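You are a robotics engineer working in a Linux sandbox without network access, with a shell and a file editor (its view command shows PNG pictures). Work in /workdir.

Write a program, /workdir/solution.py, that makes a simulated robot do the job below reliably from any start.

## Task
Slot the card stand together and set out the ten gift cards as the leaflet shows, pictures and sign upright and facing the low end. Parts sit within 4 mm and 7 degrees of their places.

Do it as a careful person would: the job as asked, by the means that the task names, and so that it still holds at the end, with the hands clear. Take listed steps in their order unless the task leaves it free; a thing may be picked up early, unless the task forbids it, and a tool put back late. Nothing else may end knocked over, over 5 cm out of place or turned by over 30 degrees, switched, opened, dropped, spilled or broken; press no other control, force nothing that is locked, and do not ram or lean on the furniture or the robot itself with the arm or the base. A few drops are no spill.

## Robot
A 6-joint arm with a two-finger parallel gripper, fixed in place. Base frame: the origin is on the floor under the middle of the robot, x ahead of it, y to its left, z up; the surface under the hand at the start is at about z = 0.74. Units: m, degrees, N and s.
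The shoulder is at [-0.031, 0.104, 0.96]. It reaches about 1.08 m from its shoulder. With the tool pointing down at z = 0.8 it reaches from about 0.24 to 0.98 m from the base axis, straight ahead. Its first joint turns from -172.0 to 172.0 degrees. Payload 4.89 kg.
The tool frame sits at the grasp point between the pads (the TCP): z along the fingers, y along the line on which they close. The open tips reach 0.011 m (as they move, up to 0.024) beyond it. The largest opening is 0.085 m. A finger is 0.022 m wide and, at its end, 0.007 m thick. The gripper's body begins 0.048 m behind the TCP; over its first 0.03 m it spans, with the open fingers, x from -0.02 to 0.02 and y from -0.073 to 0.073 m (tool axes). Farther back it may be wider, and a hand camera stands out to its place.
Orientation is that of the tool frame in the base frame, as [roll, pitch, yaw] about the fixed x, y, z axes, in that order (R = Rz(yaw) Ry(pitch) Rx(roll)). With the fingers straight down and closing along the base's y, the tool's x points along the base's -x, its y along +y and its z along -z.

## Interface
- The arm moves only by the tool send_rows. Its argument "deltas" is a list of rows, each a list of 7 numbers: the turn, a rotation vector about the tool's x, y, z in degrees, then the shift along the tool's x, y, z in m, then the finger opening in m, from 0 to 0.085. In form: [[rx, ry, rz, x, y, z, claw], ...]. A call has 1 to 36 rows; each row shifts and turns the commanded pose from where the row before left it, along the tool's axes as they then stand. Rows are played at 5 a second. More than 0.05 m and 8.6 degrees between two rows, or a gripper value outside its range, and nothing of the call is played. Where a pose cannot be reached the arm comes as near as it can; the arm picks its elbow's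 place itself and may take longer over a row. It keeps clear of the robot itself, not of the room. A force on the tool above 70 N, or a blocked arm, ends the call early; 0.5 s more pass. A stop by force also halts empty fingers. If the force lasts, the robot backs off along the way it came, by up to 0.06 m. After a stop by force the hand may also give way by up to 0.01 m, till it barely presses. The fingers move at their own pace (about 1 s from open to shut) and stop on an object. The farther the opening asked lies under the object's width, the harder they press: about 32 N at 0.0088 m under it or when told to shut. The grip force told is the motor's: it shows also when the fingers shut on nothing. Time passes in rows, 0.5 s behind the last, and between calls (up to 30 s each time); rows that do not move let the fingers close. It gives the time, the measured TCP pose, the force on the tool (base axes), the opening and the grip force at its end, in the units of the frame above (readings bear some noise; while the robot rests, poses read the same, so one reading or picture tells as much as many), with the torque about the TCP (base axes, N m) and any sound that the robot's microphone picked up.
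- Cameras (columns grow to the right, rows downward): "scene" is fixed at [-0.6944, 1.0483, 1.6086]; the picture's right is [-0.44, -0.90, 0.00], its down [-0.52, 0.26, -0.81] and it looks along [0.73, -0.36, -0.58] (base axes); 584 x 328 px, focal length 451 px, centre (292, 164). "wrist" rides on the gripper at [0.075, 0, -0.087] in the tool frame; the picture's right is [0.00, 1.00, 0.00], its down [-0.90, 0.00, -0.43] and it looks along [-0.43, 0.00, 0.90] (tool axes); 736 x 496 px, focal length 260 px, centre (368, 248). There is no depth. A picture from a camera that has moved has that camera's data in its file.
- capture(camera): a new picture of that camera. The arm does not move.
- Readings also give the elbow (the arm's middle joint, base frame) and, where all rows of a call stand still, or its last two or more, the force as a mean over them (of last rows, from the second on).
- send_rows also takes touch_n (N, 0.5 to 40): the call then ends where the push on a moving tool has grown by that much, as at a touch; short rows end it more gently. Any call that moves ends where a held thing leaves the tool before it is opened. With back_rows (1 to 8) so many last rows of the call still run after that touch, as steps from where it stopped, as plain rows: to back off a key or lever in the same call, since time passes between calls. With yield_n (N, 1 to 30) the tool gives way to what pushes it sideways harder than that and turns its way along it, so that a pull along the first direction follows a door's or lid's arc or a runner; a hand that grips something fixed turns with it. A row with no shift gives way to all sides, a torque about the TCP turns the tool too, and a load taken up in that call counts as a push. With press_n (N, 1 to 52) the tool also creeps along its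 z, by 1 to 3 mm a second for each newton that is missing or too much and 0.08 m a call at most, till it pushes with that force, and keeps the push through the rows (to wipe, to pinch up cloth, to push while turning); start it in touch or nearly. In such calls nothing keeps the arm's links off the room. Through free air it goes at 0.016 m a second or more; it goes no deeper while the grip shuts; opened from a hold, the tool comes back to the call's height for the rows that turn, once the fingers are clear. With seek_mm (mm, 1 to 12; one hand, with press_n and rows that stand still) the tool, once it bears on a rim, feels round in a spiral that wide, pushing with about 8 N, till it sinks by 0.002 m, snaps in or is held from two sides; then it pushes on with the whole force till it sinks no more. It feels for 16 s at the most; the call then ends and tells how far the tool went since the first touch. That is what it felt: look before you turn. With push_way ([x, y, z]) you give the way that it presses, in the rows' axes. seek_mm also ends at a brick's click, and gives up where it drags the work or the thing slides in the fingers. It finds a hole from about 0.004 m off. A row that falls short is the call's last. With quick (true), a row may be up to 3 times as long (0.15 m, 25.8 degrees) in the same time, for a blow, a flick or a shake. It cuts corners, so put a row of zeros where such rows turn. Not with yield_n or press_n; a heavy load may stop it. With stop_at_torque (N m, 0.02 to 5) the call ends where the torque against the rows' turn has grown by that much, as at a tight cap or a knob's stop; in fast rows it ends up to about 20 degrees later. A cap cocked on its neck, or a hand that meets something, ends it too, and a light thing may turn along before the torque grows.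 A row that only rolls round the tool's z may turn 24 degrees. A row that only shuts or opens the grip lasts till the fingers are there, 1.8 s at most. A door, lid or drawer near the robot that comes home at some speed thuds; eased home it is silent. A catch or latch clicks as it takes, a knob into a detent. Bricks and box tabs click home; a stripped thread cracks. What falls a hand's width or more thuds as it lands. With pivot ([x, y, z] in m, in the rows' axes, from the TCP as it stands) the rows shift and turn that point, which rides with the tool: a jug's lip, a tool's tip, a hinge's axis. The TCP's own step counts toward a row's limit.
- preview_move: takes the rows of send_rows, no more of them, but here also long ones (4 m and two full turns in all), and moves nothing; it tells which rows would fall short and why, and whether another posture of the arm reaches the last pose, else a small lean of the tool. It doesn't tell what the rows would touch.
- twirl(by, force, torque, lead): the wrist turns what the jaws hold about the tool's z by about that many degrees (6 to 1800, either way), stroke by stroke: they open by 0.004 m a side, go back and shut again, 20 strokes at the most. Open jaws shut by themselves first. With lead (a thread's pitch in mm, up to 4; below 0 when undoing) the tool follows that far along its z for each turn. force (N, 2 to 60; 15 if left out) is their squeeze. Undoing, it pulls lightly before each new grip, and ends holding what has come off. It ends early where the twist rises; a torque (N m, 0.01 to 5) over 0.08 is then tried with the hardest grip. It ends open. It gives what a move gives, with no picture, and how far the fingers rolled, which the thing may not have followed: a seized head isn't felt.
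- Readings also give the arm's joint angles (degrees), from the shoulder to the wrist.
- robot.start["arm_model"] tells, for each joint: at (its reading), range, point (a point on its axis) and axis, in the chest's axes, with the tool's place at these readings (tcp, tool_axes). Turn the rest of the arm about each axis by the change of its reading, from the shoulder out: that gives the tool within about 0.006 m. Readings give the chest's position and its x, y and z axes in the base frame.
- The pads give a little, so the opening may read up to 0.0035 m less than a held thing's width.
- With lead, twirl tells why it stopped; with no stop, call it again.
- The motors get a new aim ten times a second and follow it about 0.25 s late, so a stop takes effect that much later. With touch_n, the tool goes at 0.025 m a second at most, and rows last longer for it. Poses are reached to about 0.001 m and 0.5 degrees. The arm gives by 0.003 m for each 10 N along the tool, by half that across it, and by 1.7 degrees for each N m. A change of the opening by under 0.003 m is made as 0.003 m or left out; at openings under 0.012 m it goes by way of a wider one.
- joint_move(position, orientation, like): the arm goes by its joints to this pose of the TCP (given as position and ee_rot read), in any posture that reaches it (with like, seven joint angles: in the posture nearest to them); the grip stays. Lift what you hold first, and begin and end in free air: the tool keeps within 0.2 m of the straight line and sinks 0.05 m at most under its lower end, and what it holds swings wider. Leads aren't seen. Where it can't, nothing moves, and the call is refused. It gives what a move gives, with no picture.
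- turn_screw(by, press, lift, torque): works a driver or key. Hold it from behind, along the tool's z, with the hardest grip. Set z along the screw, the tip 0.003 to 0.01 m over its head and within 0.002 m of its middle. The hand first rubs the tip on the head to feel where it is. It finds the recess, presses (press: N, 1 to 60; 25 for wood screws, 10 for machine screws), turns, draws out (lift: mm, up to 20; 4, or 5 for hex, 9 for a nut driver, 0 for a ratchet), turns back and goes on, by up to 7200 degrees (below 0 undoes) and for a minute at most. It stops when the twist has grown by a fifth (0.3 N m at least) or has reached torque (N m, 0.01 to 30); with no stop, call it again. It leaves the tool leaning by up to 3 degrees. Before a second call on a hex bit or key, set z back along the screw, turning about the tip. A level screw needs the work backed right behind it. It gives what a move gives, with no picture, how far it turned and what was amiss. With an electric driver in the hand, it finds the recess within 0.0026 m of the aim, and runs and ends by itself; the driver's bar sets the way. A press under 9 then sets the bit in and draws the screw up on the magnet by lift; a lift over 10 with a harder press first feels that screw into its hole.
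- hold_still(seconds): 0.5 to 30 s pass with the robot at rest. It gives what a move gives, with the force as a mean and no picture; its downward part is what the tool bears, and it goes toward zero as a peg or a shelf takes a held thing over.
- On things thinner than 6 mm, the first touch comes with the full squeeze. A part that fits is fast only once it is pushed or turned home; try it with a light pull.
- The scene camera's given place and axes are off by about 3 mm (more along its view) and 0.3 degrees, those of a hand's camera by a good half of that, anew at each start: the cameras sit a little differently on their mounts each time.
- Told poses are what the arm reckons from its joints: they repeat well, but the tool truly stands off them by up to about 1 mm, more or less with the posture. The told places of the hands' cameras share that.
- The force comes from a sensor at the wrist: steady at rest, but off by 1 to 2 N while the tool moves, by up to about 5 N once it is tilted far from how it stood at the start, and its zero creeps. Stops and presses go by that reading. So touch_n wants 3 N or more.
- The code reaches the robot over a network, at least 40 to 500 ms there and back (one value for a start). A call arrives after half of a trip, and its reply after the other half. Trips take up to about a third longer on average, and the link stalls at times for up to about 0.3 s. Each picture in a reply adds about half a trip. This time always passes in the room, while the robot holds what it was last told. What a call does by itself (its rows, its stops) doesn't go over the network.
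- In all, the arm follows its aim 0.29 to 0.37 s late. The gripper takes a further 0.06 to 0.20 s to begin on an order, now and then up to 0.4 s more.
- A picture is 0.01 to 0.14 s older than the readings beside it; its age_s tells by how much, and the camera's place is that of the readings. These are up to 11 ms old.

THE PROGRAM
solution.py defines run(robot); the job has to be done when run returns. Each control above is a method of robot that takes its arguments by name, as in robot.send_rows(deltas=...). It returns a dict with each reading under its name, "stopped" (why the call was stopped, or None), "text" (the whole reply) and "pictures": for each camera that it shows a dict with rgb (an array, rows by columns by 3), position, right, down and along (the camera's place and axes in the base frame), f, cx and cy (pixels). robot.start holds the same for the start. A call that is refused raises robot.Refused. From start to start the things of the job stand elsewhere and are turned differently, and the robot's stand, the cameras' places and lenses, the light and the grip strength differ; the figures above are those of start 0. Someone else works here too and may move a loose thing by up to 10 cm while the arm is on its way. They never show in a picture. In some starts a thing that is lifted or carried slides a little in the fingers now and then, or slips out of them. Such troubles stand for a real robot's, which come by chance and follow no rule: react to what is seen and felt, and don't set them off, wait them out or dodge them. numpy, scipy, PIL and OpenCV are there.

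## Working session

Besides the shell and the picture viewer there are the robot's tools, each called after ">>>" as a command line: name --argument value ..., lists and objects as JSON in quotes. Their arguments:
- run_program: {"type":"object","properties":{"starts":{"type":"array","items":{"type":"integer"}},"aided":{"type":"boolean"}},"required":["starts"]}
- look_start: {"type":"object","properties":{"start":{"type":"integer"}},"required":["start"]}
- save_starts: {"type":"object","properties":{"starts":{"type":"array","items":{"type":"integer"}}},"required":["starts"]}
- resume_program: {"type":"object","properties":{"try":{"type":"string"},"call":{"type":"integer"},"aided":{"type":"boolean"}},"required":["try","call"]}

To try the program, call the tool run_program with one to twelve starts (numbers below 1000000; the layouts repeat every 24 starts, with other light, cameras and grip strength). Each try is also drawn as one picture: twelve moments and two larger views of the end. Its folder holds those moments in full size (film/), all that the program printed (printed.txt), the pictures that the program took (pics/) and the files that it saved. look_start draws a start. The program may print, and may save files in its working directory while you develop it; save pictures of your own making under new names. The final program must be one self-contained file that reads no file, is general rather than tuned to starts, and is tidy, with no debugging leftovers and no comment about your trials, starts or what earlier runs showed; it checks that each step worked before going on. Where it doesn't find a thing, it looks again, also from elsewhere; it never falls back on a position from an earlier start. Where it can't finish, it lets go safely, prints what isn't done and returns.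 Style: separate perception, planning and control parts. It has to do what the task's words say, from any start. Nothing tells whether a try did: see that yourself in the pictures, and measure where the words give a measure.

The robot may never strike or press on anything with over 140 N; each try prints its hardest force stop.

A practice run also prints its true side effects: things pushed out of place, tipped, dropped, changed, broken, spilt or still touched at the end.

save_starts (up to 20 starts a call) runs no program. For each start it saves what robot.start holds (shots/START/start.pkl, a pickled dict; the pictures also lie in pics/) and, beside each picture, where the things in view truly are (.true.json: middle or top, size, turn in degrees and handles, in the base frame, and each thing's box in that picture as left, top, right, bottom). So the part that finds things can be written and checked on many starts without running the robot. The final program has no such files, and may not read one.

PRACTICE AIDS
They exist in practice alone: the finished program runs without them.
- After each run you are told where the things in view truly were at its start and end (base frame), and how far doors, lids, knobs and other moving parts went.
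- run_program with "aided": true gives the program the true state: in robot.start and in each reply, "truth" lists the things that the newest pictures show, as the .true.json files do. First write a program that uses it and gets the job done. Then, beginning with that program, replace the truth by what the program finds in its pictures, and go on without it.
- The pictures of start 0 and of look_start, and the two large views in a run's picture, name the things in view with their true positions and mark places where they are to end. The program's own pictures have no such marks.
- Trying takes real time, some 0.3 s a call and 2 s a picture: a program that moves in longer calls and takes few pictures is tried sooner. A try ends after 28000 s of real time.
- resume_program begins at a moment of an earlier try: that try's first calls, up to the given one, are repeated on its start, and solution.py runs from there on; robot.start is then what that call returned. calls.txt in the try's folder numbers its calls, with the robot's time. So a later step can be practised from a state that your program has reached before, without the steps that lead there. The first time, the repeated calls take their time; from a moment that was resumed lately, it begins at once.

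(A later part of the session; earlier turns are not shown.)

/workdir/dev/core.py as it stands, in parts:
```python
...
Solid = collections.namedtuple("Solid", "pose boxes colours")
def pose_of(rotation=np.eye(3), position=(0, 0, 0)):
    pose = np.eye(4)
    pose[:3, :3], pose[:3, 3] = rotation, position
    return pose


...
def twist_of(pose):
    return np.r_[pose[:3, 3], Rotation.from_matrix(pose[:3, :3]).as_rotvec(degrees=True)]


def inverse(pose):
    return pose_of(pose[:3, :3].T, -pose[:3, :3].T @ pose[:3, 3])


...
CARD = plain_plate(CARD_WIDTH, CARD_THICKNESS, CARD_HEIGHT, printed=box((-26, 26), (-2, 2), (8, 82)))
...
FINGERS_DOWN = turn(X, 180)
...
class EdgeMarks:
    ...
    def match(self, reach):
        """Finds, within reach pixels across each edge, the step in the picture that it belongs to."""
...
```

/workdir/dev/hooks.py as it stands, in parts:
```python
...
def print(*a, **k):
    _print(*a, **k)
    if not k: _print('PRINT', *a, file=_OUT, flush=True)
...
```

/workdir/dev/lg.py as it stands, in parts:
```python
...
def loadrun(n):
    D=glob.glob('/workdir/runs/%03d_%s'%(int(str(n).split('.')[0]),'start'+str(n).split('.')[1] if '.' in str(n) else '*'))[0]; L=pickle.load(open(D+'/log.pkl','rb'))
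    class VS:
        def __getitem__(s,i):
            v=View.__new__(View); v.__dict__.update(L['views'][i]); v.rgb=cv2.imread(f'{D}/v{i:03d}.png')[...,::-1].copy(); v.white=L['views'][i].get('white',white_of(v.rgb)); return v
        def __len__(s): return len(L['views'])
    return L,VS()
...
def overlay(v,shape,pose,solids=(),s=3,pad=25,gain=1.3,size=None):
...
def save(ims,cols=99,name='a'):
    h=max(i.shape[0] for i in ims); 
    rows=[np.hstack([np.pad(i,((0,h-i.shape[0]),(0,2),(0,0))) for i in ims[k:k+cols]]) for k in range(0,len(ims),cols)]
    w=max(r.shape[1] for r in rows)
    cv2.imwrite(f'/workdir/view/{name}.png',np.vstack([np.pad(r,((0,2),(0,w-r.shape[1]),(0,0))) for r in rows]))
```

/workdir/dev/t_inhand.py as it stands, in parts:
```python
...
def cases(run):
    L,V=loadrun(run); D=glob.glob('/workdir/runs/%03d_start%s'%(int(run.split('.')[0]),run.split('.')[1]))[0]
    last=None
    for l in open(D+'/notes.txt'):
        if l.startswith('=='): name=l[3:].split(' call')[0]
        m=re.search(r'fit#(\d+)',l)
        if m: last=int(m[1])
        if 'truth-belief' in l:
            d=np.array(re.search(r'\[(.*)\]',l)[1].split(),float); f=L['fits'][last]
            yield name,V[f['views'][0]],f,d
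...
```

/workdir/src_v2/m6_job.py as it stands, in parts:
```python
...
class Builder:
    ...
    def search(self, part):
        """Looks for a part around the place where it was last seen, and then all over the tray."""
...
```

```bash
cd /workdir && cat > dev/sec.sh <<'E'
#!/bin/bash
# sec.sh RUN.START "name" : the notes of that part
r=${1%.*}; s=${1#*.}; f=/workdir/runs/$(printf %03d $r)_start$s/notes.txt
awk -v n="== $2" '/^== /{f=(index($0,n)==1)} f' $f | grep -v "${3:-fit#}" | cut -c1-165
E
chmod +x dev/sec.sh; for s in 0 1 2 4 5 6 8 9; do echo "--- $s"; grep -h "recognise black" runs/019_start$s/notes.txt; done; echo; dev/sec.sh 19.1 black | head -40; dev/sec.sh 19.5 orange 'zzz'
```

```text
--- 0
   recognise black card edges 0.65 0.63 evidence 0.93
   recognise black card edges 0.57 0.55 evidence 0.02
--- 1
   recognise black card edges 0.57 0.50 evidence 0.82
   recognise black card edges 0.73 0.63 evidence 0.15
   recognise black card edges 0.72 0.46 evidence 0.13
--- 2
   recognise black card edges 0.55 0.34 evidence 0.98
   recognise black card edges 0.71 0.47 evidence 0.21
--- 4
   recognise black card edges 0.59 0.58 evidence 0.90
   recognise black card edges 0.47 0.43 evidence 0.10
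--- 5
   recognise black card edges 0.63 0.60 evidence 0.94
   recognise black card edges 0.50 0.16 evidence 0.10
--- 6
   recognise black card edges 0.62 0.58 evidence 1.11
   recognise black card edges 0.66 0.60 evidence 0.00
--- 8
   recognise black card edges 0.52 0.38 evidence 1.18
   recognise black card edges 0.76 0.63 evidence 0.04
--- 9
   recognise black card edges 0.78 0.70 evidence 1.06
   recognise black card edges 0.57 0.42 evidence 0.03

== black card call 124
   recognise black card edges 0.57 0.50 evidence 0.82
      truth-belief [-0.1  -1.5   0.23] yaw -0.4 tilt 5 believed 6.6
   grasp [  0.     0.    95.02 180.     0.     0.  ] 30.0
   gripped 2.2 [ 0.6 -0.1  0.7]
      truth-belief [-0.75 -0.38  0.6 ] yaw -0.2 tilt 2 believed 1.6
   feel 134 [ 0.  0. -8.] -> [ 0.51 -0.11 -0.37] F [ 0.14 -0.28  1.3 ]
   recognise black card edges 0.73 0.63 evidence 0.15
      truth-belief [ 2.41 -0.19  2.88] yaw 0.2 tilt 2 believed 2.3
released black card [-1.39 -0.57 -3.29 -2.21 -0.6  -0.22] False
== black card call 138
   recognise black card edges 0.72 0.46 evidence 0.13
      truth-belief [2.51 1.68 3.11] yaw -0.2 tilt 2 believed 1.3
   grasp [  0.     0.    95.02 180.     0.     0.  ] 30.0
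   gripped 2.2 [0.2 0.1 0.2]
      truth-belief [ 0.84  0.38 -0.58] yaw 0.1 tilt 2 believed 1.7
   feel 148 [ 0.  0. -8.] -> [-0.44  0.57 13.82] F [ 0.49 -0.5  -0.2 ]
   feel 150 [ 0.  -7.5  1. ] -> [-0.15 -7.21 13.62] F [-0.28 -0.14  0.8 ]
   feel 152 [ 0.  0. -8.] -> [ 0.03 -0.16 12.8 ] F [ 0.14 -0.57  0.2 ]
   feel 153 [-1.  0. -8.] -> [-0.68 -0.16 12.3 ] F [-0.21 -0.07  0.  ]
   feel 154 [ 0.  -1.3 -8. ] -> [-0.54 -1.29 12.2 ] F [-0.   -0.57  0.4 ]
   feel 155 [ 0.   1.3 -8. ] -> [-0.03  0.9  12.3 ] F [-0.5  -0.78  0.7 ]
   feel 156 [ 1.  0. -8.] -> [ 0.24  0.06 12.  ] F [-0.21 -0.78 -0.1 ]
   feel 157 [-1.  -1.3 -8. ] -> [-1.46 -0.91 11.9 ] F [-0.14 -0.14  0.8 ]
   feel 158 [-1.   1.3 -8. ] -> [-0.81  0.98 12.1 ] F [-0.43 -0.56  0.5 ]
   feel 159 [ 1.  -1.3 -8. ] -> [ 0.74 -0.7  12.  ] F [-0.5  -0.07  0.8 ]
   feel 161 [ 0.  -7.5  1. ] -> [-0.2  -7.86 13.4 ] F [-0.   -0.42  1.4 ]
   feel 163 [ 1.   1.3 -8. ] -> [ 0.81  0.89 11.6 ] F [-0.35 -0.07  0.6 ]
   feel 164 [-2.  0. -8.] -> [-2.16  0.33 11.5 ] F [-0.28  0.    0.9 ]
   feel 165 [ 0.  -2.6 -8. ] -> [-0.26 -2.15 12.9 ] F [-0.   -0.14  0.3 ]
   feel 166 [ 0.   2.6 -8. ] -> [-0.32  2.73 12.7 ] F [-0.43 -0.42  0.5 ]
   feel 167 [ 2.  0. -8.] -> [ 1.94  0.32 11.6 ] F [-0.64 -0.49  0.4 ]
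   feel 168 [-2.  -1.3 -8. ] -> [-2.38 -0.7  11.6 ] F [-0.07 -0.49  0.3 ]
   feel 169 [-2.   1.3 -8. ] -> [-2.01  1.18 11.5 ] F [-0.57 -0.14  0.8 ]
   feel 170 [-1.  -2.6 -8. ] -> [-0.9  -2.64 12.7 ] F [-0.35 -0.21  0.7 ]
   feel 172 [ 0.  -7.5  1. ] -> [-0.41 -7.52 12.4 ] F [ 0.14 -0.14 -0.3 ]
   feel 174 [-1.   2.6 -8. ] -> [-1.02  2.89 13.1 ] F [ 0.14 -0.42  0.9 ]
   feel 175 [ 1.  -2.6 -8. ] -> [ 1.3 -2.7 12.8] F [-0.42  0.14  0.1 ]
   feel 176 [ 1.   2.6 -8. ] -> [ 1.03  2.68 12.8 ] F [ 0.14 -0.71  1.1 ]
   feel 177 [ 2.  -1.3 -8. ] -> [ 1.87 -1.29 12.3 ] F [ 0.14 -0.    0.9 ]
== orange card call 228
      fit#73 CARD v[51] d=[-0.25  0.17 -0.01  0.66 -0.42  0.07] sup=0.17 share=0.53
      fit#74 CARD v[51] d=[ 0.11 -0.48  0.25 -6.74  0.06 -0.25] sup=0.50 share=0.66
   recognise orange card edges 0.66 0.50 evidence 0.84
      truth-belief [-1.27 -1.66 -0.36] yaw 0.3 tilt 6 believed 6.7
   grasp [   6.22   -0.     94.21   -0.   -165.     -0.  ] 30.0
   gripped 2.0 [ 0.  -0.4 -0.8]
   feel 236 [ 0.  0. -8.] -> [-0.05 -0.1   0.37] F [-0.21 -0.5  -0.5 ]
      fit#75 CARD v[52] d=[-0.55 -0.13 -1.71 -0.77 -0.2  -0.43] sup=0.50 share=0.70
      fit#76 CARD v[52] d=[-0.67 -0.38  4.18 -1.37  0.02 -0.5 ] sup=0.63 share=0.77
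   recognise orange card edges 0.77 0.63 evidence 0.79
      truth-belief [ 0.45 -0.11 -3.38] yaw 0.6 tilt 2 believed 1.4
released orange card [-0.67 -0.38  4.18 -1.37  0.02 -0.5 ] False
== orange card call 240
      fit#77 CARD v[53] d=[-0.07  0.06  0.07 -0.27  0.02  0.14] sup=0.72 share=0.79
      fit#78 CARD v[53] d=[-0.07  0.06  0.07 -0.27  0.02  0.14] sup=0.72 share=0.79
   recognise orange card edges 0.79 0.72 evidence 0.69
      truth-belief [ 0.51 -0.36 -3.45] yaw 0.5 tilt 2 believed 1.6
   grasp [  0.     0.   101.02 180.     0.     0.  ] 30.0
   gripped 2.0 [ 0.1  0.  -0.4]
      truth-belief [ 0.08  0.09 -4.14] yaw 0.3 tilt 2 believed 1.6
      fit#79 four slot rail v[54] d=[-0.01  0.49 -0.    0.   -0.01 -0.04] sup=0.69 share=0.71
   feel 250 [ 0.  0. -8.] -> [-0.03 -0.26  5.23] F [-0.21  0.64  0.1 ]
      fit#80 CARD v[55] d=[ 0.39  0.41  3.26  2.15  1.55 -0.61] sup=0.03 share=0.41
      fit#81 CARD v[55] d=[-0.04 -0.17  4.21 -2.7   0.06 -0.06] sup=0.61 share=0.75
   recognise orange card edges 0.75 0.61 evidence 0.85
      truth-belief [-0.06 -0.77 -3.44] yaw 0.3 tilt 3 believed 2.7
released orange card [-0.04 -0.17  4.21 -2.7   0.06 -0.06] False
== orange card call 254
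      fit#82 CARD v[56] d=[ 0.13  0.1   0.13 -0.1  -0.04  0.26] sup=0.56 share=0.68
      fit#83 CARD v[56] d=[ 0.13  0.1   0.13 -0.1  -0.04  0.26] sup=0.56 share=0.68
   recognise orange card edges 0.68 0.56 evidence 0.77
      truth-belief [-0.17 -0.93 -3.57] yaw 0.0 tilt 3 believed 2.8
   grasp [  0.     0.   101.02 180.     0.     0.  ] 14.0
   gripped 2.0 [ 0.3  0.4 -0.6]
      truth-belief [ 0.24 -0.41 -2.86] yaw 0.3 tilt 2 believed 1.8
      fit#84 four slot rail v[57] d=[ 0.25  0.23  0.    0.   -0.01 -0.06] sup=0.68 share=0.71
   feel 264 [ 0.  0. -8.] -> [-0.82 -0.32  4.13] F [ 0.28  0.85 -0.3 ]
      fit#85 CARD v[58] d=[-0.33  0.01 -1.4   0.48  1.14 -0.54] sup=0.14 share=0.47
      fit#86 CARD v[58] d=[-1.44 -0.14  3.17 -3.28  0.76  0.47] sup=0.53 share=0.62
   recognise orange card edges 0.62 0.53 evidence 0.83
      truth-belief [-0.13 -0.77 -2.39] yaw -0.2 tilt 3 believed 3.4
released orange card [-1.44 -0.14  3.17 -3.28  0.76  0.47] False
== orange card call 268
      fit#87 CARD v[59] d=[-0.05 -0.02  0.12 -0.68  0.16  0.26] sup=0.47 share=0.48
      fit#88 CARD v[59] d=[ 0.    0.32  0.15 -3.04 -0.21 -0.02] sup=0.58 share=0.77
   recognise orange card edges 0.77 0.58 evidence 0.84
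      truth-belief [ 0.02 -0.91 -2.56] yaw -0.1 tilt 3 believed 3.1
   grasp [  0.     0.   101.02 180.     0.     0.  ] 20.0
   gripped 2.0 [ 0.1  0.4 -0.7]
      truth-belief [-0.18 -0.37 -2.27] yaw 0.4 tilt 2 believed 1.8
      fit#89 four slot rail v[60] d=[-0.15  0.11 -0.02  0.   -0.01  0.02] sup=0.73 share=0.75
   feel 278 [ 0.  0. -8.] -> [-0.21 -0.09  3.58] F [0.21 0.35 0.  ]
      fit#90 CARD v[61] d=[-0.27  0.32  3.95  0.76  0.95  0.48] sup=0.53 share=0.54
      fit#91 CARD v[61] d=[ 0.46  0.03  3.98 -2.02 -0.05  0.07] sup=0.66 share=0.75
   recognise orange card edges 0.75 0.66 evidence 0.83
      truth-belief [-0.58 -0.81 -3.22] yaw 0.2 tilt 2 believed 2.0
released orange card [ 0.46  0.03  3.98 -2.02 -0.05  0.07] False
== orange card call 282
      fit#92 CARD v[62] d=[-0.15 -0.02  0.14  0.1  -0.03  0.26] sup=0.53 share=0.71
      fit#93 CARD v[62] d=[-0.12 -0.01  0.15  0.11 -0.05  0.26] sup=0.53 share=0.72
   recognise orange card edges 0.72 0.53 evidence 0.62
      truth-belief [-0.43 -0.72 -3.36] yaw -0.0 tilt 2 believed 1.9
   grasp [  0.     0.   101.02 180.     0.     0.  ] 10.0
   gripped 2.0 [ 0.4  0.2 -1. ]
      truth-belief [-0.22 -0.65 -2.88] yaw 0.4 tilt 2 believed 1.6
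      fit#94 four slot rail v[63] d=[-0.02 -0.11  0.03  0.   -0.01  0.02] sup=0.65 share=0.68
   feel 292 [ 0.  0. -8.] -> [-0.03  0.01  4.38] F [-0.    0.28 -0.2 ]
      fit#95 CARD v[64] d=[-0.45 -0.15  3.24  0.48  0.99  0.5 ] sup=0.49 share=0.53
      fit#96 CARD v[64] d=[ 0.28  0.01  3.37 -1.98  0.    0.09] sup=0.74 share=0.75
   recognise orange card edges 0.75 0.74 evidence 0.84
      truth-belief [-0.43 -0.68 -2.64] yaw 0.2 tilt 2 believed 2.0
released orange card [ 0.28  0.01  3.37 -1.98  0.    0.09] False
== orange card call 296
      fit#97 CARD v[65] d=[ 0.31  0.06  0.   -0.7   0.23 -0.11] sup=0.89 share=0.92
      fit#98 CARD v[65] d=[-0.08 -0.    0.16 -1.99 -0.06 -0.08] sup=0.61 share=0.71
   recognise orange card edges 0.92 0.89 evidence 0.79
      truth-belief [-0.91  0.2  -2.64] yaw 0.3 tilt 2 believed 0.7
   grasp [  0.     0.   101.02 180.     0.     0.  ] 20.0
   gripped 2.0 [ 0.2  0.5 -0.2]
      truth-belief [-0.31 -0.52 -1.54] yaw 0.3 tilt 2 believed 1.6
      fit#99 four slot rail v[66] d=[ 0.05 -0.38 -0.04  0.    0.    0.06] sup=0.65 share=0.68
   feel 306 [ 0.  0. -8.] -> [0.49 0.15 3.26] F [ 0.28  0.14 -0.2 ]
      fit#100 CARD v[67] d=[-0.47 -0.11  1.49  0.25  1.02  0.28] sup=0.05 share=0.34
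      fit#101 CARD v[67] d=[ 0.38  0.05  3.84 -2.52 -0.16 -0.26] sup=0.63 share=0.75
   recognise orange card edges 0.75 0.63 evidence 0.85
      truth-belief [-0.46 -0.75 -3.05] yaw 0.5 tilt 2 believed 2.5
released orange card [ 0.38  0.05  3.84 -2.52 -0.16 -0.26] False
```

```bash
cd /workdir && python3 - <<'E'
import re,glob
for d in sorted(glob.glob('runs/019_*')):
    L=open(d+'/notes.txt').read().split('\n'); cur=None; out=[]
    for l in L:
        if l.startswith('== '): cur=l[3:].split(' call')[0]
        if cur and ('rail' in cur or 'side' in cur):
            m=re.match(r'\s+feel \d+ \[(.*?)\] -> \[(.*?)\]',l)
            if m: a=[float(x) for x in m[1].split()]; b=[float(x) for x in m[2].split()]; out.append(f'({a[0]:.1f},{a[1]:.1f}):{b[2]:.1f}')
            if l.startswith('released'): print(d[-2:],' '.join(out),'|',l[9:].replace('  ',' ')); out=[]
E
```

```text
t0 (0.0,0.0):0.1 | left side [-0.95 -0.62 -0.22 -0.04 0.15 0.01] True
t0 (0.0,0.0):0.6 | right side [-0.84 -0.55 0.3 -0.4 -0.06 -0.01] True
t0 (4.5,2.2):7.1 (0.0,2.2):3.1 (-0.1,-0.6):0.1 | socket rail [0.59 0.25 0.24 0.  0.04 0.02] True
t0 (4.5,2.2):7.5 (0.0,2.2):7.7 (0.7,2.2):7.7 (-0.7,2.2):3.7 (-0.8,-0.6):0.7 | three slot rail [-0.71 0.04 0.8  0.03 -0.11 -0.08] True
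t1 (0.0,0.0):0.6 | left side [-1.14 -0.65 0.89 0.68 -0.44 0.21] True
t1 (0.0,0.0):6.5 (0.0,-7.5):8.4 (0.0,0.0):-0.4 | right side [-0.62 -0.16 0.96 -0.47 -0.37 0.12] True
t1 (4.5,2.2):7.6 (0.0,2.2):7.5 (0.7,2.2):7.4 (-0.7,2.2):7.3 (1.4,2.2):7.1 (-1.4,2.2):2.9 (-1.2,-0.6):0.4 | socket rail [ 0.43 -0.92 0.61 -0.01 -0.04 0.09] True
t1 (4.5,2.2):7.4 (0.0,2.2):7.5 (0.7,2.2):7.4 (-0.7,2.2):3.2 (-0.4,-0.6):-0.1 | four slot rail [ 0.  -0.87 -0.44 -0.  0.33 0.02] True
t1 (4.5,2.2):7.5 (0.0,2.2):7.1 (0.7,2.2):7.3 (-0.7,2.2):6.9 (1.4,2.2):6.8 (-1.4,2.2):2.3 (-0.9,-0.6):-0.1 | three slot rail [ 0.  -0.22 0.47 0.06 -0.15 0.03] True
t2 (0.0,0.0):0.2 | left side [-1.21 -0.45 -0.38 -0.13 0.19 0.16] True
t2 (0.0,0.0):0.2 | right side [-1.08 -0.3  0.49 -0.44 -0.1 -0.09] True
t2 (4.5,2.2):7.0 (0.0,2.2):3.1 (-0.1,-0.6):0.1 | socket rail [ 0.13 -0.36 0.49 -0.  0.04 -0.03] True
t2 (4.5,2.2):7.3 (0.0,2.2):3.2 (-0.0,-0.6):0.8 | four slot rail [-0.03 -0.18 -0.42 -0.02 0.18 -0.04] True
t2 (4.5,2.2):7.7 (0.0,2.2):3.5 (0.3,-0.6):1.0 | three slot rail [ 0.17 -0.63 1.04 0.03 -0.08 0.11] True
t4 (0.0,0.0):-0.0 | left side [-1.74 -0.66 -0.63 -0.19 0.41 0.18] True
t4 (0.0,0.0):0.1 | right side [-0.8 -0.34 0.14 -0.42 -0.1 -0.07] True
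t4 (4.5,2.2):7.0 (0.0,2.2):6.0 (0.7,2.2):7.0 (-0.7,2.2):7.2 (1.4,2.2):6.9 (-1.4,2.2):6.9 (0.3,2.2):3.0 (-0.2,-0.6):1.0 | socket rail [-0.46 -0.34 0.29 -0.  0.  0. ] True
t4 (4.5,2.2):7.2 (0.0,2.2):2.7 (0.0,-0.6):0.4 | four slot rail [-0.58 -0.67 -0.07 0.02 -0.07 -0.02] True
t4 (4.5,2.2):7.7 (0.0,2.2):3.6 (0.2,-0.6):0.8 | three slot rail [ 0.33 -0.35 0.59 0.1 -0.02 -0.01] True
t5 (0.0,0.0):0.2 | left side [-1.16 -0.47 0.16 0.14 0.23 -0.08] True
t5 (0.0,0.0):0.4 | right side [-0.72 -0.39 0.39 -0.36 0.02 -0.05] True
t5 (4.5,2.2):7.8 (0.0,2.2):7.4 (0.7,2.2):7.5 (-0.7,2.2):3.6 (-0.4,-0.6):2.4 (-0.4,-1.3):2.7 (-0.4,-2.0):3.6 | socket rail [ 0.6 -0.79 2.75 0.  0.88 0.05] False
t5 (4.5,2.2):7.5 (0.0,2.2):7.8 (0.7,2.2):7.8 (-0.7,2.2):3.3 (-0.5,-0.6):0.6 | socket rail [-0.25 -0.5  0.48 0.02 0.06 0.03] True
t5 (4.5,2.2):7.6 (0.0,2.2):5.7 (0.7,2.2):7.5 (-0.7,2.2):3.4 (-0.9,-0.6):0.7 | four slot rail [-1.44 -0.27 -0.42 0.01 0.24 -0. ] True
t5 (4.5,2.2):7.5 (0.0,2.2):7.6 (0.7,2.2):7.5 (-0.7,2.2):3.4 (-0.8,-0.6):0.4 | three slot rail [-0.62 -0.26 0.64 0.08 -0.21 0.07] True
t6 (0.0,0.0):0.6 | left side [-0.23 -0.34 -0.01 -0.04 0.19 -0.05] True
t6 (0.0,0.0):-0.0 | right side [-0.52 -1.14 -1.56 0.26 0.26 -0.49] False
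t6 (0.0,0.0):-0.8 | right side [-0.77 -0.28 0.51 -0.31 -0.  -0.13] True
t6 (4.5,2.2):7.0 (0.0,2.2):2.9 (-0.4,-0.6):2.6 (-0.4,-1.3):2.6 (-0.4,-2.0):3.0 | socket rail [-0.54 -0.  2.44 -0.02 1.17 0. ] False
t6 (4.5,2.2):7.3 (0.0,2.2):5.2 (0.7,2.2):2.9 (0.7,-0.6):0.1 | socket rail [-0.35 -0.05 0.33 -0.02 -0.06 0.06] True
t6 (4.5,2.2):8.2 (0.0,2.2):4.1 (0.2,-0.6):1.6 | four slot rail [-0.89 -0.02 0.09 -0.05 0.17 -0. ] True
t6 (4.5,2.2):7.7 (0.0,2.2):3.6 (0.2,-0.6):0.7 | three slot rail [-0.21 -0.28 0.64 0.01 -0.09 -0.09] True
t8 (0.0,0.0):0.2 | left side [-0.85 -0.36 1.06 0.46 -0.57 -0.14] True
t8 (0.0,0.0):0.7 | right side [-1.45 -0.7  0.42 -0.41 -0.06 -0.2 ] True
t8 (4.5,2.2):7.0 (0.0,2.2):3.1 (-0.1,-0.6):2.6 (-0.1,-1.3):2.9 (-0.1,-2.0):1.8 | socket rail [-0.44 0.23 0.53 0.02 -0.  -0.03] True
t8 (4.5,2.2):7.8 (0.0,2.2):7.6 (0.7,2.2):3.8 (1.1,-0.6):0.6 | four slot rail [ 0.27 -0.38 -0.04 0.02 0.14 -0.05] True
t9 (0.0,0.0):0.1 | left side [-1.65 -0.51 0.54 0.61 -0.25 0.2 ] True
t9 (0.0,0.0):0.3 | right side [-0.78 -0.54 0.27 -0.48 0.11 -0.05] True
t9 (4.5,2.2):7.3 (0.0,2.2):3.5 (0.3,-0.6):0.9 | socket rail [ 0.17 -0.47 0.53 -0.02 -0.03 -0.02] True
t9 (4.5,2.2):7.3 (0.0,2.2):3.4 (0.0,-0.6):0.6 | four slot rail [-0.21 -0.33 -0.61 -0.03 0.27 -0.04] True
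t9 (4.5,2.2):7.7 (0.0,2.2):3.5 (-0.1,-0.6):4.8 (-0.1,-1.3):4.8 (-0.1,-2.0):3.7 | three slot rail [-0.2  0.15 0.62 0.04 -0.13 0.13] True
```

```bash
cd /workdir/dev && ./sec.sh 19.1 black zzz | grep "fit#.*CARD" | head -4; ./sec.sh 19.5 black zzz | grep "fit#.*CARD" | head -4; python3 - <<'E'
from lg import *
import re,subprocess
ims=[]
for run,part,ks in (('19.1','black',(1,3)),('19.5','black',(3,)),('19.5','orange',(1,3,11))):
    L,V=loadrun(run)
    ns=[int(re.search(r'fit#(\d+)',l)[1]) for l in subprocess.run(['./sec.sh',run,part,'zzz'],capture_output=True,text=True).stdout.split('\n') if 'fit#' in l and 'CARD' in l]
    for k in ks:
        f=L['fits'][ns[k]]; im=overlay(V[f['views'][0]],CARD,f['pose'],[Solid(*s) for s in f['solids']],size=(420,400),gain=1.6); cv2.putText(im,f'{run} {part} {ns[k]}',(5,15),0,0.5,(0,255,255),1); ims.append(im)
save(ims,3)
E
```

```text
      fit#38 CARD v[27] d=[ 0.73  0.75  0.05  1.07 -0.31 -0.16] sup=0.05 share=0.21
      fit#39 CARD v[27] d=[-0.79 -0.28  0.11 -6.63 -0.01  0.31] sup=0.50 share=0.57
      fit#41 CARD v[29] d=[-1.39 -0.57 -3.29 -2.21 -0.6  -0.22] sup=0.63 share=0.73
      fit#42 CARD v[29] d=[-1.39 -0.57 -3.29 -2.21 -0.6  -0.22] sup=0.63 share=0.73
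      fit#49 CARD v[33] d=[ 0.68  0.73  0.05  0.45 -0.35 -0.19] sup=0.11 share=0.27
      fit#50 CARD v[33] d=[-0.17  0.34 -0.2  -6.15 -0.17 -0.42] sup=0.60 share=0.63
      fit#52 CARD v[35] d=[ 1.01  0.19  0.16 -0.08 -1.04 -0.45] sup=0.44 share=0.47
      fit#53 CARD v[35] d=[-1.89 -0.42 -1.05  2.94  1.91 -0.71] sup=0.16 share=0.50
```

View /workdir/view/a.png

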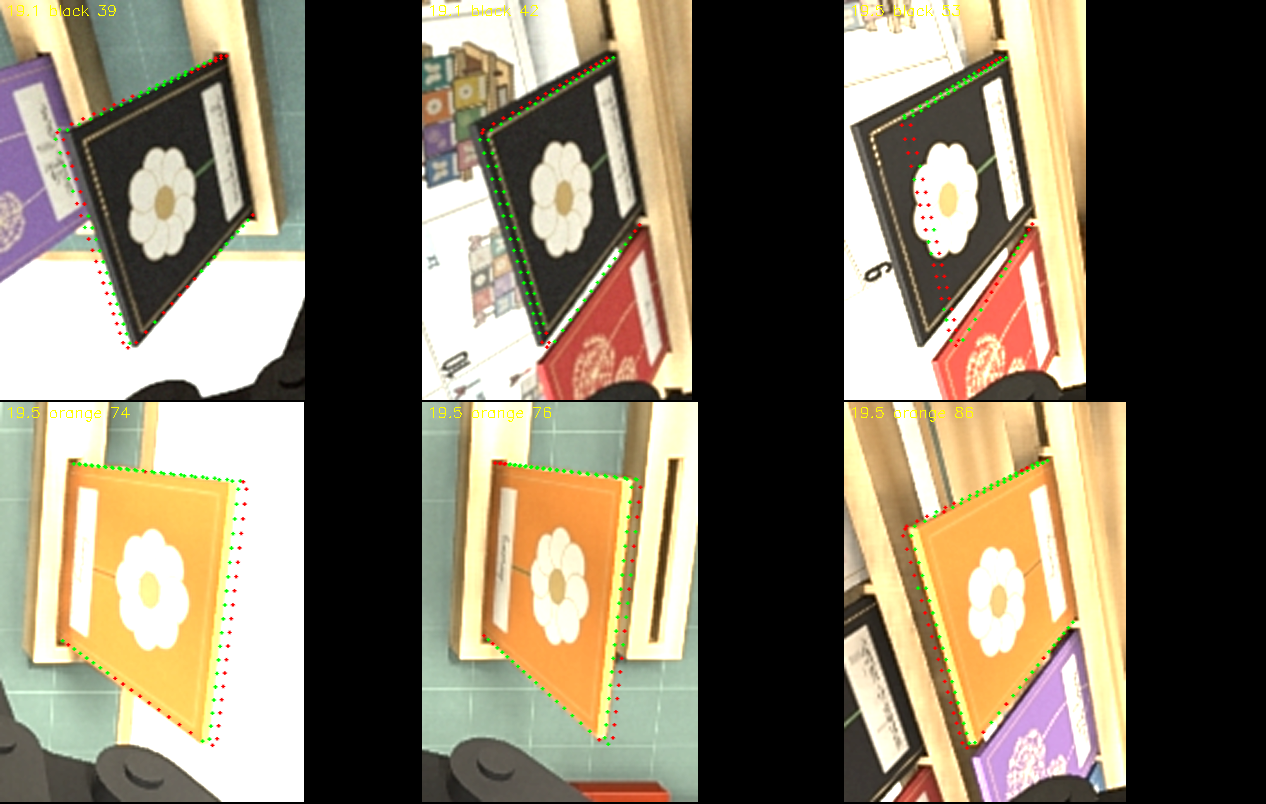

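```bash
cd /workdir/dev && ./sec.sh 19.5 sign zzz| head -14; echo; ./sec.sh 19.8 orange | head -12;  ./sec.sh 19.8 orange | tail -5; echo; for s in 0 1 2 4 5 6 8 9; do echo "--- $s"; grep -h "CALL\|FOUND\|slipped\|NO PLAN\|orient\|met some" ../runs/019_start$s/notes.txt | cut -c1-200; done
```

```text
== sign call 479
      fit#160 SIGN v[102] d=[-0.55  0.38  0.08  0.48 -0.06  0.02] sup=0.53 share=0.60
      fit#161 SIGN v[102] d=[  0.44  -0.46  -0.11 -10.57  -0.18   0.31] sup=0.53 share=0.68
   recognise sign edges 0.68 0.53 evidence 0.51
      truth-belief [-1.58 -3.25  0.11] yaw -0.2 tilt 0 believed 10.6
PRINT sign: the sign has moved
== sign call 483
      fit#162 SIGN v[103] d=[ 0.74 -0.1   0.07 -1.31 -0.   -0.15] sup=0.29 share=0.49
      fit#163 SIGN v[103] d=[-0.55 -0.02 -0.01  9.21  0.09 -0.44] sup=0.60 share=0.64
   recognise sign edges 0.64 0.60 evidence 0.67
      truth-belief [-1.04 -0.46  0.42] yaw 0.2 tilt 0 believed 1.4
PRINT sign: the sign has moved
== sign call 487
      fit#164 SIGN v[104] d=[-0.68  0.77  0.12  1.54  0.04  0.17] sup=0.53 share=0.60

== orange card call 214
   recognise orange card edges 0.78 0.63 evidence 0.90
      truth-belief [-0.47 -0.97 -2.5 ] yaw 0.3 tilt 6 believed 7.1
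   grasp [   6.22   -0.     94.21   -0.   -165.     -0.  ] 30.0
   gripped 1.9 [-0.1 -0.9  0.8]
   feel 222 [ 0.  0. -8.] -> [-0.72 -0.15 13.07] F [ 0.57 -0.14  0.8 ]
   feel 224 [ 0.  -7.5  1. ] -> [-0.29 -6.94 13.17] F [ 0.78 -0.49  1.  ]
   feel 226 [ 0.  0. -8.] -> [ 0.55  0.4  12.95] F [ 0.71 -0.28  0.8 ]
   feel 227 [-1.  0. -8.] -> [-0.79  0.32 13.05] F [ 1.2  -0.64  1.2 ]
   feel 228 [ 0.  -1.3 -8. ] -> [ 0.29 -0.45 13.24] F [ 0.64 -0.64  0.7 ]
   feel 229 [ 0.   1.3 -8. ] -> [ 0.93  1.6  13.34] F [ 0.85 -0.28  0.7 ]
   feel 230 [ 1.  0. -8.] -> [ 0.79  0.04 13.44] F [ 1.13 -0.14  1.  ]
== orange card call 255
   FOUND#2 orange card v 55 call 264 mid [-233.  -68.    5.] normal slant 0 edges 0.89 evidence 1.22 TRUE [([-233.0, -68.0, 3.0], 90)]
      orient [None, np.float64(0.013074428482570828), None, np.float64(0.16972955219596628)]
      truth-belief [-0.54 -2.26  0.6 ] yaw 179.8 tilt 90 believed 89.8
NO PLAN orange card [-235.41 -112.66    5.18    2.7   125.63  126.13]

--- 0
   CALL 68 stopped: stopped in row 8: the held thing left the tool; the commanded pose is now the measured one []
PRINT four slot rail: it slipped out of the fingers
   FOUND#0 four slot rail v 22 call 84 mid [293. -48.  16.] normal slant 86 edges 0.96 evidence 0.59 TRUE [([292.0, -48.0, 16.0], 5)]
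NO PLAN four slot rail [292.34 -48.18   6.6  149.76 -94.49  -6.46]
   FOUND#1 black card v 35 call 140 mid [-335. -119.   35.] normal slant 86 edges 0.00 evidence -0.19 TRUE [([1.0, 58.0, 143.0], 2)]
   FOUND#2 black card v 39 call 148 mid [  4.  64. 131.] normal slant 96 edges 0.69 evidence 0.30 TRUE [([1.0, 58.0, 143.0], 2)]
   FOUND#3 black card v 43 call 156 mid [-68.  41. -26.] normal slant 155 edges 0.29 evidence 0.04 TRUE [([1.0, 58.0, 143.0], 2)]
   CALL 212 stopped: stopped in row 4: the held thing left the tool; the commanded pose is now the measured one []
PRINT yellow card: it slipped out of the fingers
   FOUND#4 yellow card v 57 call 220 mid [-335.   66.   36.] normal slant 91 edges 0.80 evidence 0.80 TRUE [([-335.0, 66.0, 35.0], 1)]
      orient [np.float64(0.20207593262912005), None, np.float64(0.943191677060443), None]
   CALL 269 stopped: stopped in row 4: the held thing left the tool; the commanded pose is now the measured one []
PRINT sign: it slipped out of the fingers
   FOUND#5 sign v 70 call 279 mid [319.  -3.  -2.] normal slant 3 edges 0.49 evidence 0.85 TRUE [([369.0, -119.0, 12.0], 3)]
   FOUND#6 sign v 74 call 288 mid [317.   8.  -1.] normal slant 173 edges 0.40 evidence 0.89 TRUE [([369.0, -119.0, 12.0], 3)]
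   FOUND#7 sign v 78 call 297 mid [321.  -4.   3.] normal slant 13 edges 0.52 evidence 0.75 TRUE [([369.0, -119.0, 12.0], 3)]
   FOUND#8 sign v 82 call 305 mid [318.   6.  -1.] normal slant 6 edges 0.42 evidence 0.89 TRUE [([369.0, -119.0, 12.0], 3)]
--- 1
   FOUND#0 black card v 32 call 189 mid [-250.  -81.  -38.] normal slant 135 edges 0.31 evidence 0.30 TRUE [([1.0, 59.0, 153.0], 10)]
   FOUND#1 black card v 36 call 198 mid [  3.  59. 156.] normal slant 92 edges 0.00 evidence 0.00 TRUE [([1.0, 59.0, 153.0], 10)]
   FOUND#2 black card v 40 call 206 mid [  0.  59. 144.] normal slant 95 edges 0.55 evidence 0.10 TRUE [([1.0, 59.0, 153.0], 10)]
   FOUND#3 black card v 44 call 214 mid [ 41.  43. -15.] normal slant 13 edges 0.00 evidence 0.00 TRUE [([1.0, 59.0, 153.0], 10)]
PRINT pink card: it slipped out of the fingers
   FOUND#4 pink card v 71 call 349 mid [-235.  -58.   36.] normal slant 90 edges 0.90 evidence 1.01 TRUE [([-236.0, -59.0, 36.0], 0)]
      orient [np.float64(0.7565356982674358), np.float64(-0.26129328710218114), np.float64(0.11482261006230206), np.float64(0.47271032092550136)]
   CALL 369 stopped: stopped in row 3: the held thing left the tool; the commanded pose is now the measured one []
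PRINT green card: it slipped out of the fingers
   FOUND#5 green card v 79 call 379 mid [-235. -117.   36.] normal slant 95 edges 0.83 evidence 1.14 TRUE [([-236.0, -118.0, 36.0], 5)]
      orient [np.float64(0.7846338943451742), np.float64(-0.04918815910187134), np.float64(0.09411223072184528), np.float64(-0.2548130593327469)]
--- 2
   CALL 103 stopped: stopped in row 4: the held thing left the tool; the commanded pose is now the measured one []
PRINT red card: it slipped out of the fingers
   FOUND#0 red card v 25 call 113 mid [-235.    2.   36.] normal slant 90 edges 0.84 evidence 1.22 TRUE [([-235.0, 3.0, 35.0], 0)]
      orient [np.float64(0.36445131446113843), np.float64(-0.04024296403087424), np.float64(0.020416284251918812), np.float64(-0.23561921582628853)]
   CALL 316 stopped: stopped in row 7: the held thing left the tool; the commanded pose is now the measured one []
PRINT green card: it slipped out of the fingers
   FOUND#1 green card v 72 call 326 mid [-181.  -65.    0.] normal slant 20 edges 0.90 evidence 1.17 TRUE [([-181.0, -65.0, 0.0], 90)]
      orient [None, np.float64(0.128610860726769), None, np.float64(0.8211395362154763)]
NO PLAN green card [-181.06 -109.54    0.29  -88.96   15.69   15.79]
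--- 4
   FOUND#0 black card v 33 call 149 mid [  0.  57. 144.] normal slant 89 edges 0.77 evidence 0.51 TRUE [([0.0, 59.0, 143.0], 4)]
      orient [np.float64(0.9456199907904312), np.float64(-0.008472292652558005), np.float64(0.2726102435121822), np.float64(0.05590092038239954)]
--- 5
   FOUND#0 black card v 36 call 170 mid [  1.  57. 144.] normal slant 92 edges 0.75 evidence 0.65 TRUE [([0.0, 59.0, 143.0], 4)]
      orient [np.float64(0.6952317431992209), np.float64(0.021314566077156875), np.float64(0.18385943718575481), np.float64(-0.038805529875599744)]
--- 6
PRINT socket rail: the fingers met something at the socket rail
--- 8
   CALL 86 stopped: stopped in row 18: the held thing left the tool; the commanded pose is now the measured one []
PRINT three slot rail: it slipped out of the fingers
   FOUND#0 three slot rail v 25 call 102 mid [ 31. -40.  20.] normal slant 152 edges 0.65 evidence 0.20 TRUE [([29.0, -41.0, 24.0], 18)]
NO PLAN three slot rail [  30.96  -35.02   12.21 -140.66   -1.01    0.7 ]
   CALL 136 stopped: stopped in row 3: the held thing left the tool; the commanded pose is now the measured one []
PRINT white card: it slipped out of the fingers
   FOUND#1 white card v 36 call 146 mid [-235.  -59.   36.] normal slant 90 edges 0.93 evidence 1.24 TRUE [([-234.0, -59.0, 33.0], 0)]
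      orient [np.float64(0.9544129136635472), np.float64(-0.23938311752479746), np.float64(-0.08952955660091375), np.float64(0.5891588243555971)]
   FOUND#2 orange card v 55 call 264 mid [-233.  -68.    5.] normal slant 0 edges 0.89 evidence 1.22 TRUE [([-233.0, -68.0, 3.0], 90)]
      orient [None, np.float64(0.013074428482570828), None, np.float64(0.16972955219596628)]
NO PLAN orange card [-235.41 -112.66    5.18    2.7   125.63  126.13]
NO PLAN sign [ 370.  -121.7   -9.    -0.     0.   -90. ]
--- 9
   FOUND#0 black card v 30 call 137 mid [-178. -166.   77.] normal slant 0 edges 0.00 evidence 0.00 TRUE [([1.0, 60.0, 144.0], 4)]
   FOUND#1 black card v 34 call 145 mid [  0.  56. 144.] normal slant 94 edges 0.74 evidence 0.13 TRUE [([1.0, 60.0, 144.0], 4)]
   FOUND#2 black card v 38 call 153 mid [-231.   44.  -39.] normal slant 43 edges 0.00 evidence 0.00 TRUE [([1.0, 60.0, 144.0], 4)]
```

```bash
cd /workdir && ls runs/019_start8/film | head -20; sed -n '222p;250p' runs/019_start8/calls.txt; dev/sec.sh 19.8 orange | sed -n '13,40p' | cut -c1-70; cd dev; python3 - <<'E'
from lg import *
L,V=loadrun('19.8')
K=list(L['checkpoints'].values())[0]['kit']
for i,(n,k,r) in enumerate(L['calls']):
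    if 217<=i+1<=227 and n=='send_rows':
        P=pose_of(Rotation.from_euler('xyz',r['ee_rot'],degrees=True).as_matrix(),np.array(r['position'])*1000)
        print(i+1,twist_of(inverse(K)@P@FINGERS_DOWN),r['grip_width'],K[:3,:3].T@r['wrist_force'],K[:3,:3].T@r['torque'])
E
```

```text
00_0s.png
01_31s.png
02_70s.png
03_98s.png
04_125s.png
05_179s.png
06_227s.png
07_323s.png
08_411s.png
09_513s.png
10_706s.png
11_747s.png
222 528.2 s send_rows
250 597.9 s send_rows
   feel 231 [-1.  -1.3 -8. ] -> [-0.2  -0.95 13.54] F [ 0.85 -0.42  1.
   feel 232 [-1.   1.3 -8. ] -> [-0.77  1.73 13.74] F [ 0.71 -0.28  1.
   feel 233 [ 1.  -1.3 -8. ] -> [ 1.56 -0.45 13.84] F [ 0.85 -0.14  0.
   feel 235 [ 0.  -7.5  1. ] -> [-0.27 -7.1  12.54] F [0.64 0.07 0.8 ]
   feel 237 [ 1.   1.3 -8. ] -> [ 1.56  1.4  13.4 ] F [ 1.06 -0.21  0.
   feel 238 [-2.  0. -8.] -> [-1.76  0.62 13.6 ] F [1.13 0.14 1.1 ]
   feel 239 [ 0.  -2.6 -8. ] -> [-0.27 -2.14 13.8 ] F [ 1.56 -0.85  1.
   feel 240 [ 0.   2.6 -8. ] -> [ 0.43  2.95 13.9 ] F [ 0.78 -0.35  0.
   feel 241 [ 2.  0. -8.] -> [ 2.77  0.76 14.  ] F [ 1.27 -0.57  0.3 ]
   feel 242 [-2.  -1.3 -8. ] -> [-1.34 -0.51 14.2 ] F [1.41 0.28 1.  ]
   feel 243 [-2.   1.3 -8. ] -> [-1.76  2.02 14.6 ] F [ 0.78 -0.64  0.
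   feel 244 [-1.  -2.6 -8. ] -> [-0.27 -2.14 14.4 ] F [ 0.78 -0.35  0.
   feel 246 [ 0.  -7.5  1. ] -> [ 0.43 -6.38 13.3 ] F [ 0.78 -0.21  0.
   feel 248 [-1.   2.6 -8. ] -> [-1.5   2.3  13.86] F [ 0.28 -0.71  1.
   feel 249 [ 1.  -2.6 -8. ] -> [ 1.05 -2.5  14.16] F [0.64 0.07 1.  ]
   feel 250 [ 1.   2.6 -8. ] -> [ 0.62  1.88 14.26] F [0.78 0.07 0.9 ]
   feel 251 [ 2.  -1.3 -8. ] -> [ 1.76 -1.09 14.16] F [ 0.92 -0.35  0.
   feel 252 [ 2.   1.3 -8. ] -> [ 2.53  1.39 14.46] F [ 1.2  -0.07  0.
PRINT orange card: the orange card does not go in
== orange card call 255
   FOUND#2 orange card v 55 call 264 mid [-233.  -68.    5.] normal sl
      orient [None, np.float64(0.013074428482570828), None, np.float64
      truth-belief [-0.54 -2.26  0.6 ] yaw 179.8 tilt 90 believed 89.8
NO PLAN orange card [-235.41 -112.66    5.18    2.7   125.63  126.13]
217 [-228.45   64.71  114.78   23.11    0.1   178.15] 0.03 [ 1.34 -0.64  1.  ] [ 0.1   0.17 -0.01]
218 [-228.37   64.91   85.18   23.11    0.1   178.15] 0.03 [ 0.49 -0.92  1.1 ] [ 0.14  0.04 -0.02]
219 [-228.37   64.91   85.28   23.11    0.1   178.15] 0.0019 [ 0.57 -0.71  0.8 ] [0.11 0.06 0.  ]
220 [-228.3    64.85  102.68   23.11    0.1   178.15] 0.0019 [ 0.71 -0.28 -0.3 ] [ 0.05  0.12 -0.  ]
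221 [-229.17  -56.28  112.4    23.43    2.7   178.11] 0.0019 [ 0.78 -0.07  0.5 ] [0.04 0.12 0.01]
222 [-229.17  -56.28   98.     23.44    2.72  178.21] 0.0019 [ 0.57 -0.14  0.8 ] [0.04 0.11 0.02]
223 [-229.03  -62.93  113.1    23.43    2.7   178.11] 0.0019 [ 0.85 -0.14  1.2 ] [ 0.05  0.09 -0.  ]
224 [-228.74  -63.07   98.1    23.44    2.72  178.21] 0.0019 [ 0.78 -0.49  1.  ] [ 0.13  0.12 -0.03]
225 [-228.46  -56.28  100.7    22.97    2.41  178.24] 0.0019 [ 0.64 -0.92  0.6 ] [ 0.14  0.06 -0.02]
226 [-228.39  -56.21   98.1    22.97    2.26  178.23] 0.0019 [ 0.71 -0.28  0.8 ] [ 0.08  0.13 -0.02]
227 [-229.73  -56.28   98.2    22.97    2.26  178.23] 0.0019 [ 1.2  -0.64  1.2 ] [ 0.13  0.2  -0.02]
```

```bash
cd /workdir && cat > solution.py <<'E'
def run(robot):
    for cam in ("wrist","scene"):
        r=robot.capture(camera=cam)
        t=r["truth"]; t=t["things"] if isinstance(t,dict) else t
        print(r["position"],r["ee_rot"],[x for x in t if "orange" in x["name"] or "green" in x["name"]])
E
```

```text
(no output)
```

>>> resume_program --try "019_start8" --call 226 --aided true

```text
start 8: the program crashed; ended at 537 s after 1 calls; force stops 0; side effects: cs orange is still touched; picture: runs/020_start8/film.png
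truly, at the start (base frame, m): stepped side middle [0.115, 0.635, 0.814], turned -135.0 degrees; stepped side middle [0.239, 0.511, 0.814], turned 45.0 degrees; three slot rail middle [0.432, 0.466, 0.765], turned 45.0 degrees; four slot rail middle [0.472, 0.426, 0.765], turned 45.0 degrees; socket rail middle [0.392, 0.506, 0.765], turned 45.0 degrees; pink gift card middle [0.06, 0.93, 0.802], turned -45.0 degrees; green gift card middle [0.043, 0.771, 0.802], turned -45.0 degrees; yellow gift card middle [0.104, 0.973, 0.802], turned -45.0 degrees; blue gift card middle [-0.001, 0.727, 0.802], turned -45.0 degrees; purple gift card middle [0.016, 0.886, 0.802], turned -45.0 degrees; orange gift card middle [0.174, 0.903, 0.802], turned -45.0 degrees; teal gift card middle [-0.072, 0.798, 0.802], turned -45.0 degrees; red gift card middle [0.131, 0.859, 0.802], turned -45.0 degrees; black gift card middle [-0.028, 0.842, 0.802], turned -45.0 degrees; white gift card middle [0.087, 0.815, 0.802], turned -45.0 degrees; stand sign middle [0.469, 0.342, 0.775], turned -135.0 degrees
truly, at the end (base frame, m): stepped side middle [0.23, 0.766, 0.814], turned -45.0 degrees; stepped side middle [0.371, 0.624, 0.814], turned -45.0 degrees; three slot rail middle [0.284, 0.64, 0.792], turned 136.0 degrees; four slot rail middle [0.3, 0.695, 0.827], turned 135.0 degrees; socket rail middle [0.333, 0.728, 0.869], turned 135.0 degrees; pink gift card middle [0.061, 0.931, 0.802], turned -45.0 degrees; green gift card middle [0.044, 0.772, 0.802], turned -45.0 degrees; yellow gift card middle [0.105, 0.974, 0.802], turned -45.0 degrees; blue gift card middle [0.228, 0.769, 0.868], turned -45.0 degrees; purple gift card middle [0.277, 0.721, 0.868], turned -45.0 degrees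; orange gift card middle [0.093, 0.821, 0.799], turned -45.0 degrees; teal gift card middle [-0.071, 0.799, 0.802], turned -45.0 degrees; red gift card middle [0.286, 0.779, 0.91], turned -45.0 degrees; black gift card middle [0.334, 0.729, 0.91], turned -45.0 degrees; white gift card middle [0.383, 0.681, 0.91], turned -45.0 degrees; stand sign middle [0.469, 0.342, 0.775], turned -135.0 degrees
Traceback (most recent call last):
  File "solution.py", line 5, in run
    print(r["position"],r["ee_rot"],[x for x in t if "orange" in x["name"] or "green" in x["name"]])
          ~^^^^^^^^^^^^
KeyError: 'position'
```

```bash
cd /workdir && cat > dev/lifts.py <<'E'
import re,glob,sys
for d in sorted(glob.glob(f'/workdir/runs/{int(sys.argv[1]):03d}_*')):
    L=open(d+'/notes.txt').read().split('\n'); cur=None; out=[]; first=False
    for l in L:
        if l.startswith('== '): cur=l[3:].split(' call')[0]
        m=re.match(r'\s+grasp \[(.*?)\]',l)
        if m:
            a=[float(x) for x in m[1].split()]; top={'card':89,'rail':0,'side':54,'butterfly':88,'sign':34}[cur.split()[-1]]
            out.append(f'{cur[:3]}{cur.split()[-1][0]}/{top+24-a[2]:.0f}'); first=True
        m=re.match(r'\s+feel \d+ \[(.*?)\] -> \[(.*?)\]',l)
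        if m and first:
            z=float(m[2].split()[2])-(7.3 if 'rail' in cur else 0); first=False
            if abs(z)>1.3: out[-1]+=f':{z:.0f}'
        m=re.search(r'fit#\d+ .*rail .*d=\[(.*?)\]',l)
        if m and first and 'rail' in cur and 'sup' in l:
            a=[float(x) for x in m[1].split()]
            if abs(a[2])>1.3: out[-1]+=f':v{a[2]:.0f}'
        m=re.search(r'row (\d+): the held',l)
        if m: out[-1]+=f':row{m[1]}'
        if 'slipped' in l: out[-1]+=':DROP'; first=False
    print(d[-7:],' '.join(out))
E
python3 dev/lifts.py 19; cat dev/t_drop.py | head -30; ls runs | tail -22 | tr '\n' ' '; cat dev/tail_slips.py
```

```text
_start0 lefs/18 rigs/18 socr/12 four/7:row8:DROP thrr/12 redc/18 blac/18 whic/18:13 pinc/19 grec/18 yelc/20:row4:DROP yelc/20 lefb/23 rigb/23 sigs/18:row4:DROP
_start1 lefs/18 rigs/18:7 socr/12 four/6 thrr/7:v-2 redc/18 blac/18 blac/18:14 whic/18:12 bluc/12:6 purc/12 purc/12:4 orac/19 orac/12:5 teac/19:9 pinc/19 pinc/12:DROP pinc/12:-2 grec/15:row3:DROP grec/15 yelc/20 yelc/15 lefb/23 rigb/23 sigs/18 sigs/20
_start2 lefs/18 rigs/18 socr/12 four/7 thrr/7 redc/18:row4:DROP redc/18 blac/18:6 whic/18 bluc/12 purc/12 purc/12:3 orac/12:2 orac/12:4 orac/12:4 orac/12:4 orac/12:4 orac/12:3 teac/12 pinc/15 grec/15:row7:DROP yelc/19 yelc/15 yelc/15:18 lefb/23:5 rigb/23 sigs/18
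_start4 lefs/18 rigs/18 socr/12 four/7 thrr/7 redc/18 redc/18:-3 blac/18 whic/18 bluc/12 purc/12 orac/19 orac/12:14 teac/12 pinc/19 pinc/15:-2 grec/15 grec/15:4 yelc/20 yelc/12 yelc/12:16 yelc/12:3 yelc/12:3 lefb/23 rigb/23 sigs/18
_start5 lefs/18 rigs/18 socr/12 socr/12 four/6 thrr/7 redc/18 redc/18:-3 blac/18 whic/18:12 bluc/12 purc/18 purc/12 orac/19 orac/12:5 orac/12:4 orac/12:4 orac/12:4 orac/12:3 teac/12:1 pinc/19 pinc/15 grec/15 grec/15:5 yelc/19 yelc/15:-1 yelc/15:3 yelc/15:4 yelc/15:16 lefb/23 rigb/23 sigs/20
_start6 lefs/18 rigs/18 rigs/18 socr/12 socr/12 socr/12 four/7 thrr/7 redc/18 redc/18:-3 blac/18 whic/18:13 bluc/12 purc/12 orac/12 orac/12:4 orac/12:3 orac/12:4 teac/12:1 pinc/15 grec/15 yelc/19 yelc/15:-1 yelc/15:4 yelc/15:16 yelc/15:3 lefb/23 rigb/23 rigb/23:2 sigs/18
_start8 lefs/18 rigs/18 socr/12 four/7 thrr/7:row18:DROP redc/18 blac/18 whic/18:row3:DROP whic/18 bluc/12 purc/18 purc/12 purc/12:4 orac/19:13 teac/12:4 lefb/23:3 rigb/23
_start9 lefs/18 rigs/18 socr/12 four/6 thrr/7 redc/18 blac/18 whic/18 bluc/12 purc/12 orac/12:1 orac/12:5 orac/12:17 teac/12:1 pinc/15 grec/15 yelc/15 yelc/15:3 lefb/23 rigb/23 sigs/18:9
from lg import *
import re
for s in sys.argv[2:]:
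    run=sys.argv[1]+'.'+s
    L,V=loadrun(run); D=glob.glob('/workdir/runs/%03d_start%s'%(int(sys.argv[1]),s))[0]
    kit=L['fits'][0]['pose']
    print('##',run)
    name=None; out=[]
    for l in open(D+'/notes.txt'):
        if l.startswith('=='): name=l[3:].split(' call')[0]; out.append('\n  '+name[:10].ljust(10))
        if 'truth-belief' in l:
            m=re.search(r'\[(.*)\] yaw (\S+) tilt (\S+) believed (\S+)',l); d=np.array(m[1].split(),float)
            out.append(' |%5.1f%5.1f%5.1f t%s/%.0f'%(*d,m[3],float(m[4])))
        if 'held thing left' in l and 'CALL' in l:
            k=int(l.split()[1])-1; n,a,o=L['calls'][k]
            prev=[c for c in L['calls'][:k] if 'position' in c[2]][-1][2]
            out.append(' DROP row %s from %s at %s %s'%(re.search(r'row (\d+)',l)[1],apply(inverse(kit),np.array(prev['position'])*1000).round(),apply(inverse(kit),np.array(o['position'])*1000).round(),'thud' if 'thud' in l else ''))
    print(''.join(out))
016_start1 016_start2 016_start3 017_start0 017_start1 017_start2 017_start4 017_start5 017_start7 017_start8 017_start9 018_start3 018_start6 019_start0 019_start1 019_start2 019_start4 019_start5 019_start6 019_start8 019_start9 020_start8 
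def _build(self):
    self.find_kit(); self.list_parts(); self.survey_cards(); self.survey_rails()
    order = self.parts[:2] + self.parts[15:] + self.parts[5:11]
    for part in order:
        note(f'== {part.name} call {ncall()}')
        home = shift(*part.pose[:3, 3]) @ turn(Z, heading(part.pose))
        part.seat = lambda home=home: home
        part.aside = 75.0 if part.aside else 0.0
        try:
            self.pick(part)
            home = shift(*part.pose[:3, 3]) @ turn(Z, heading(part.pose)) @ shift(z=-part.rim - 10)
            away = self.kit @ shift(0, -40, 60) @ turn(Z, wrap(heading(home) - heading(self.kit)))
            self.travel(away @ inverse(self.grip))
            self.check_grip(self.arm.look())
            self.carry(part, home)
            part.offsets = part.offsets[:5]
            self.insert(part, home)
            self.arm.grip(part.width + 8); self.held = None
            self.arm.move(self.arm.aim @ self.grip @ shift(z=part.hover) @ inverse(self.grip), step=8)
            part.pose = home
        except Setback as e:
            print(part.name, e); self.arm.look(); self.arm.look_from_afar(); self.held = None
            self.arm.move(raised(self.arm.aim, 40))
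            part.pose = home
Builder.build = _build
_cg = Builder.check_grip
def _cg2(self, view):
    g = self.grip; _cg(self, view); self.grip = g
Builder.check_grip = _cg2
```

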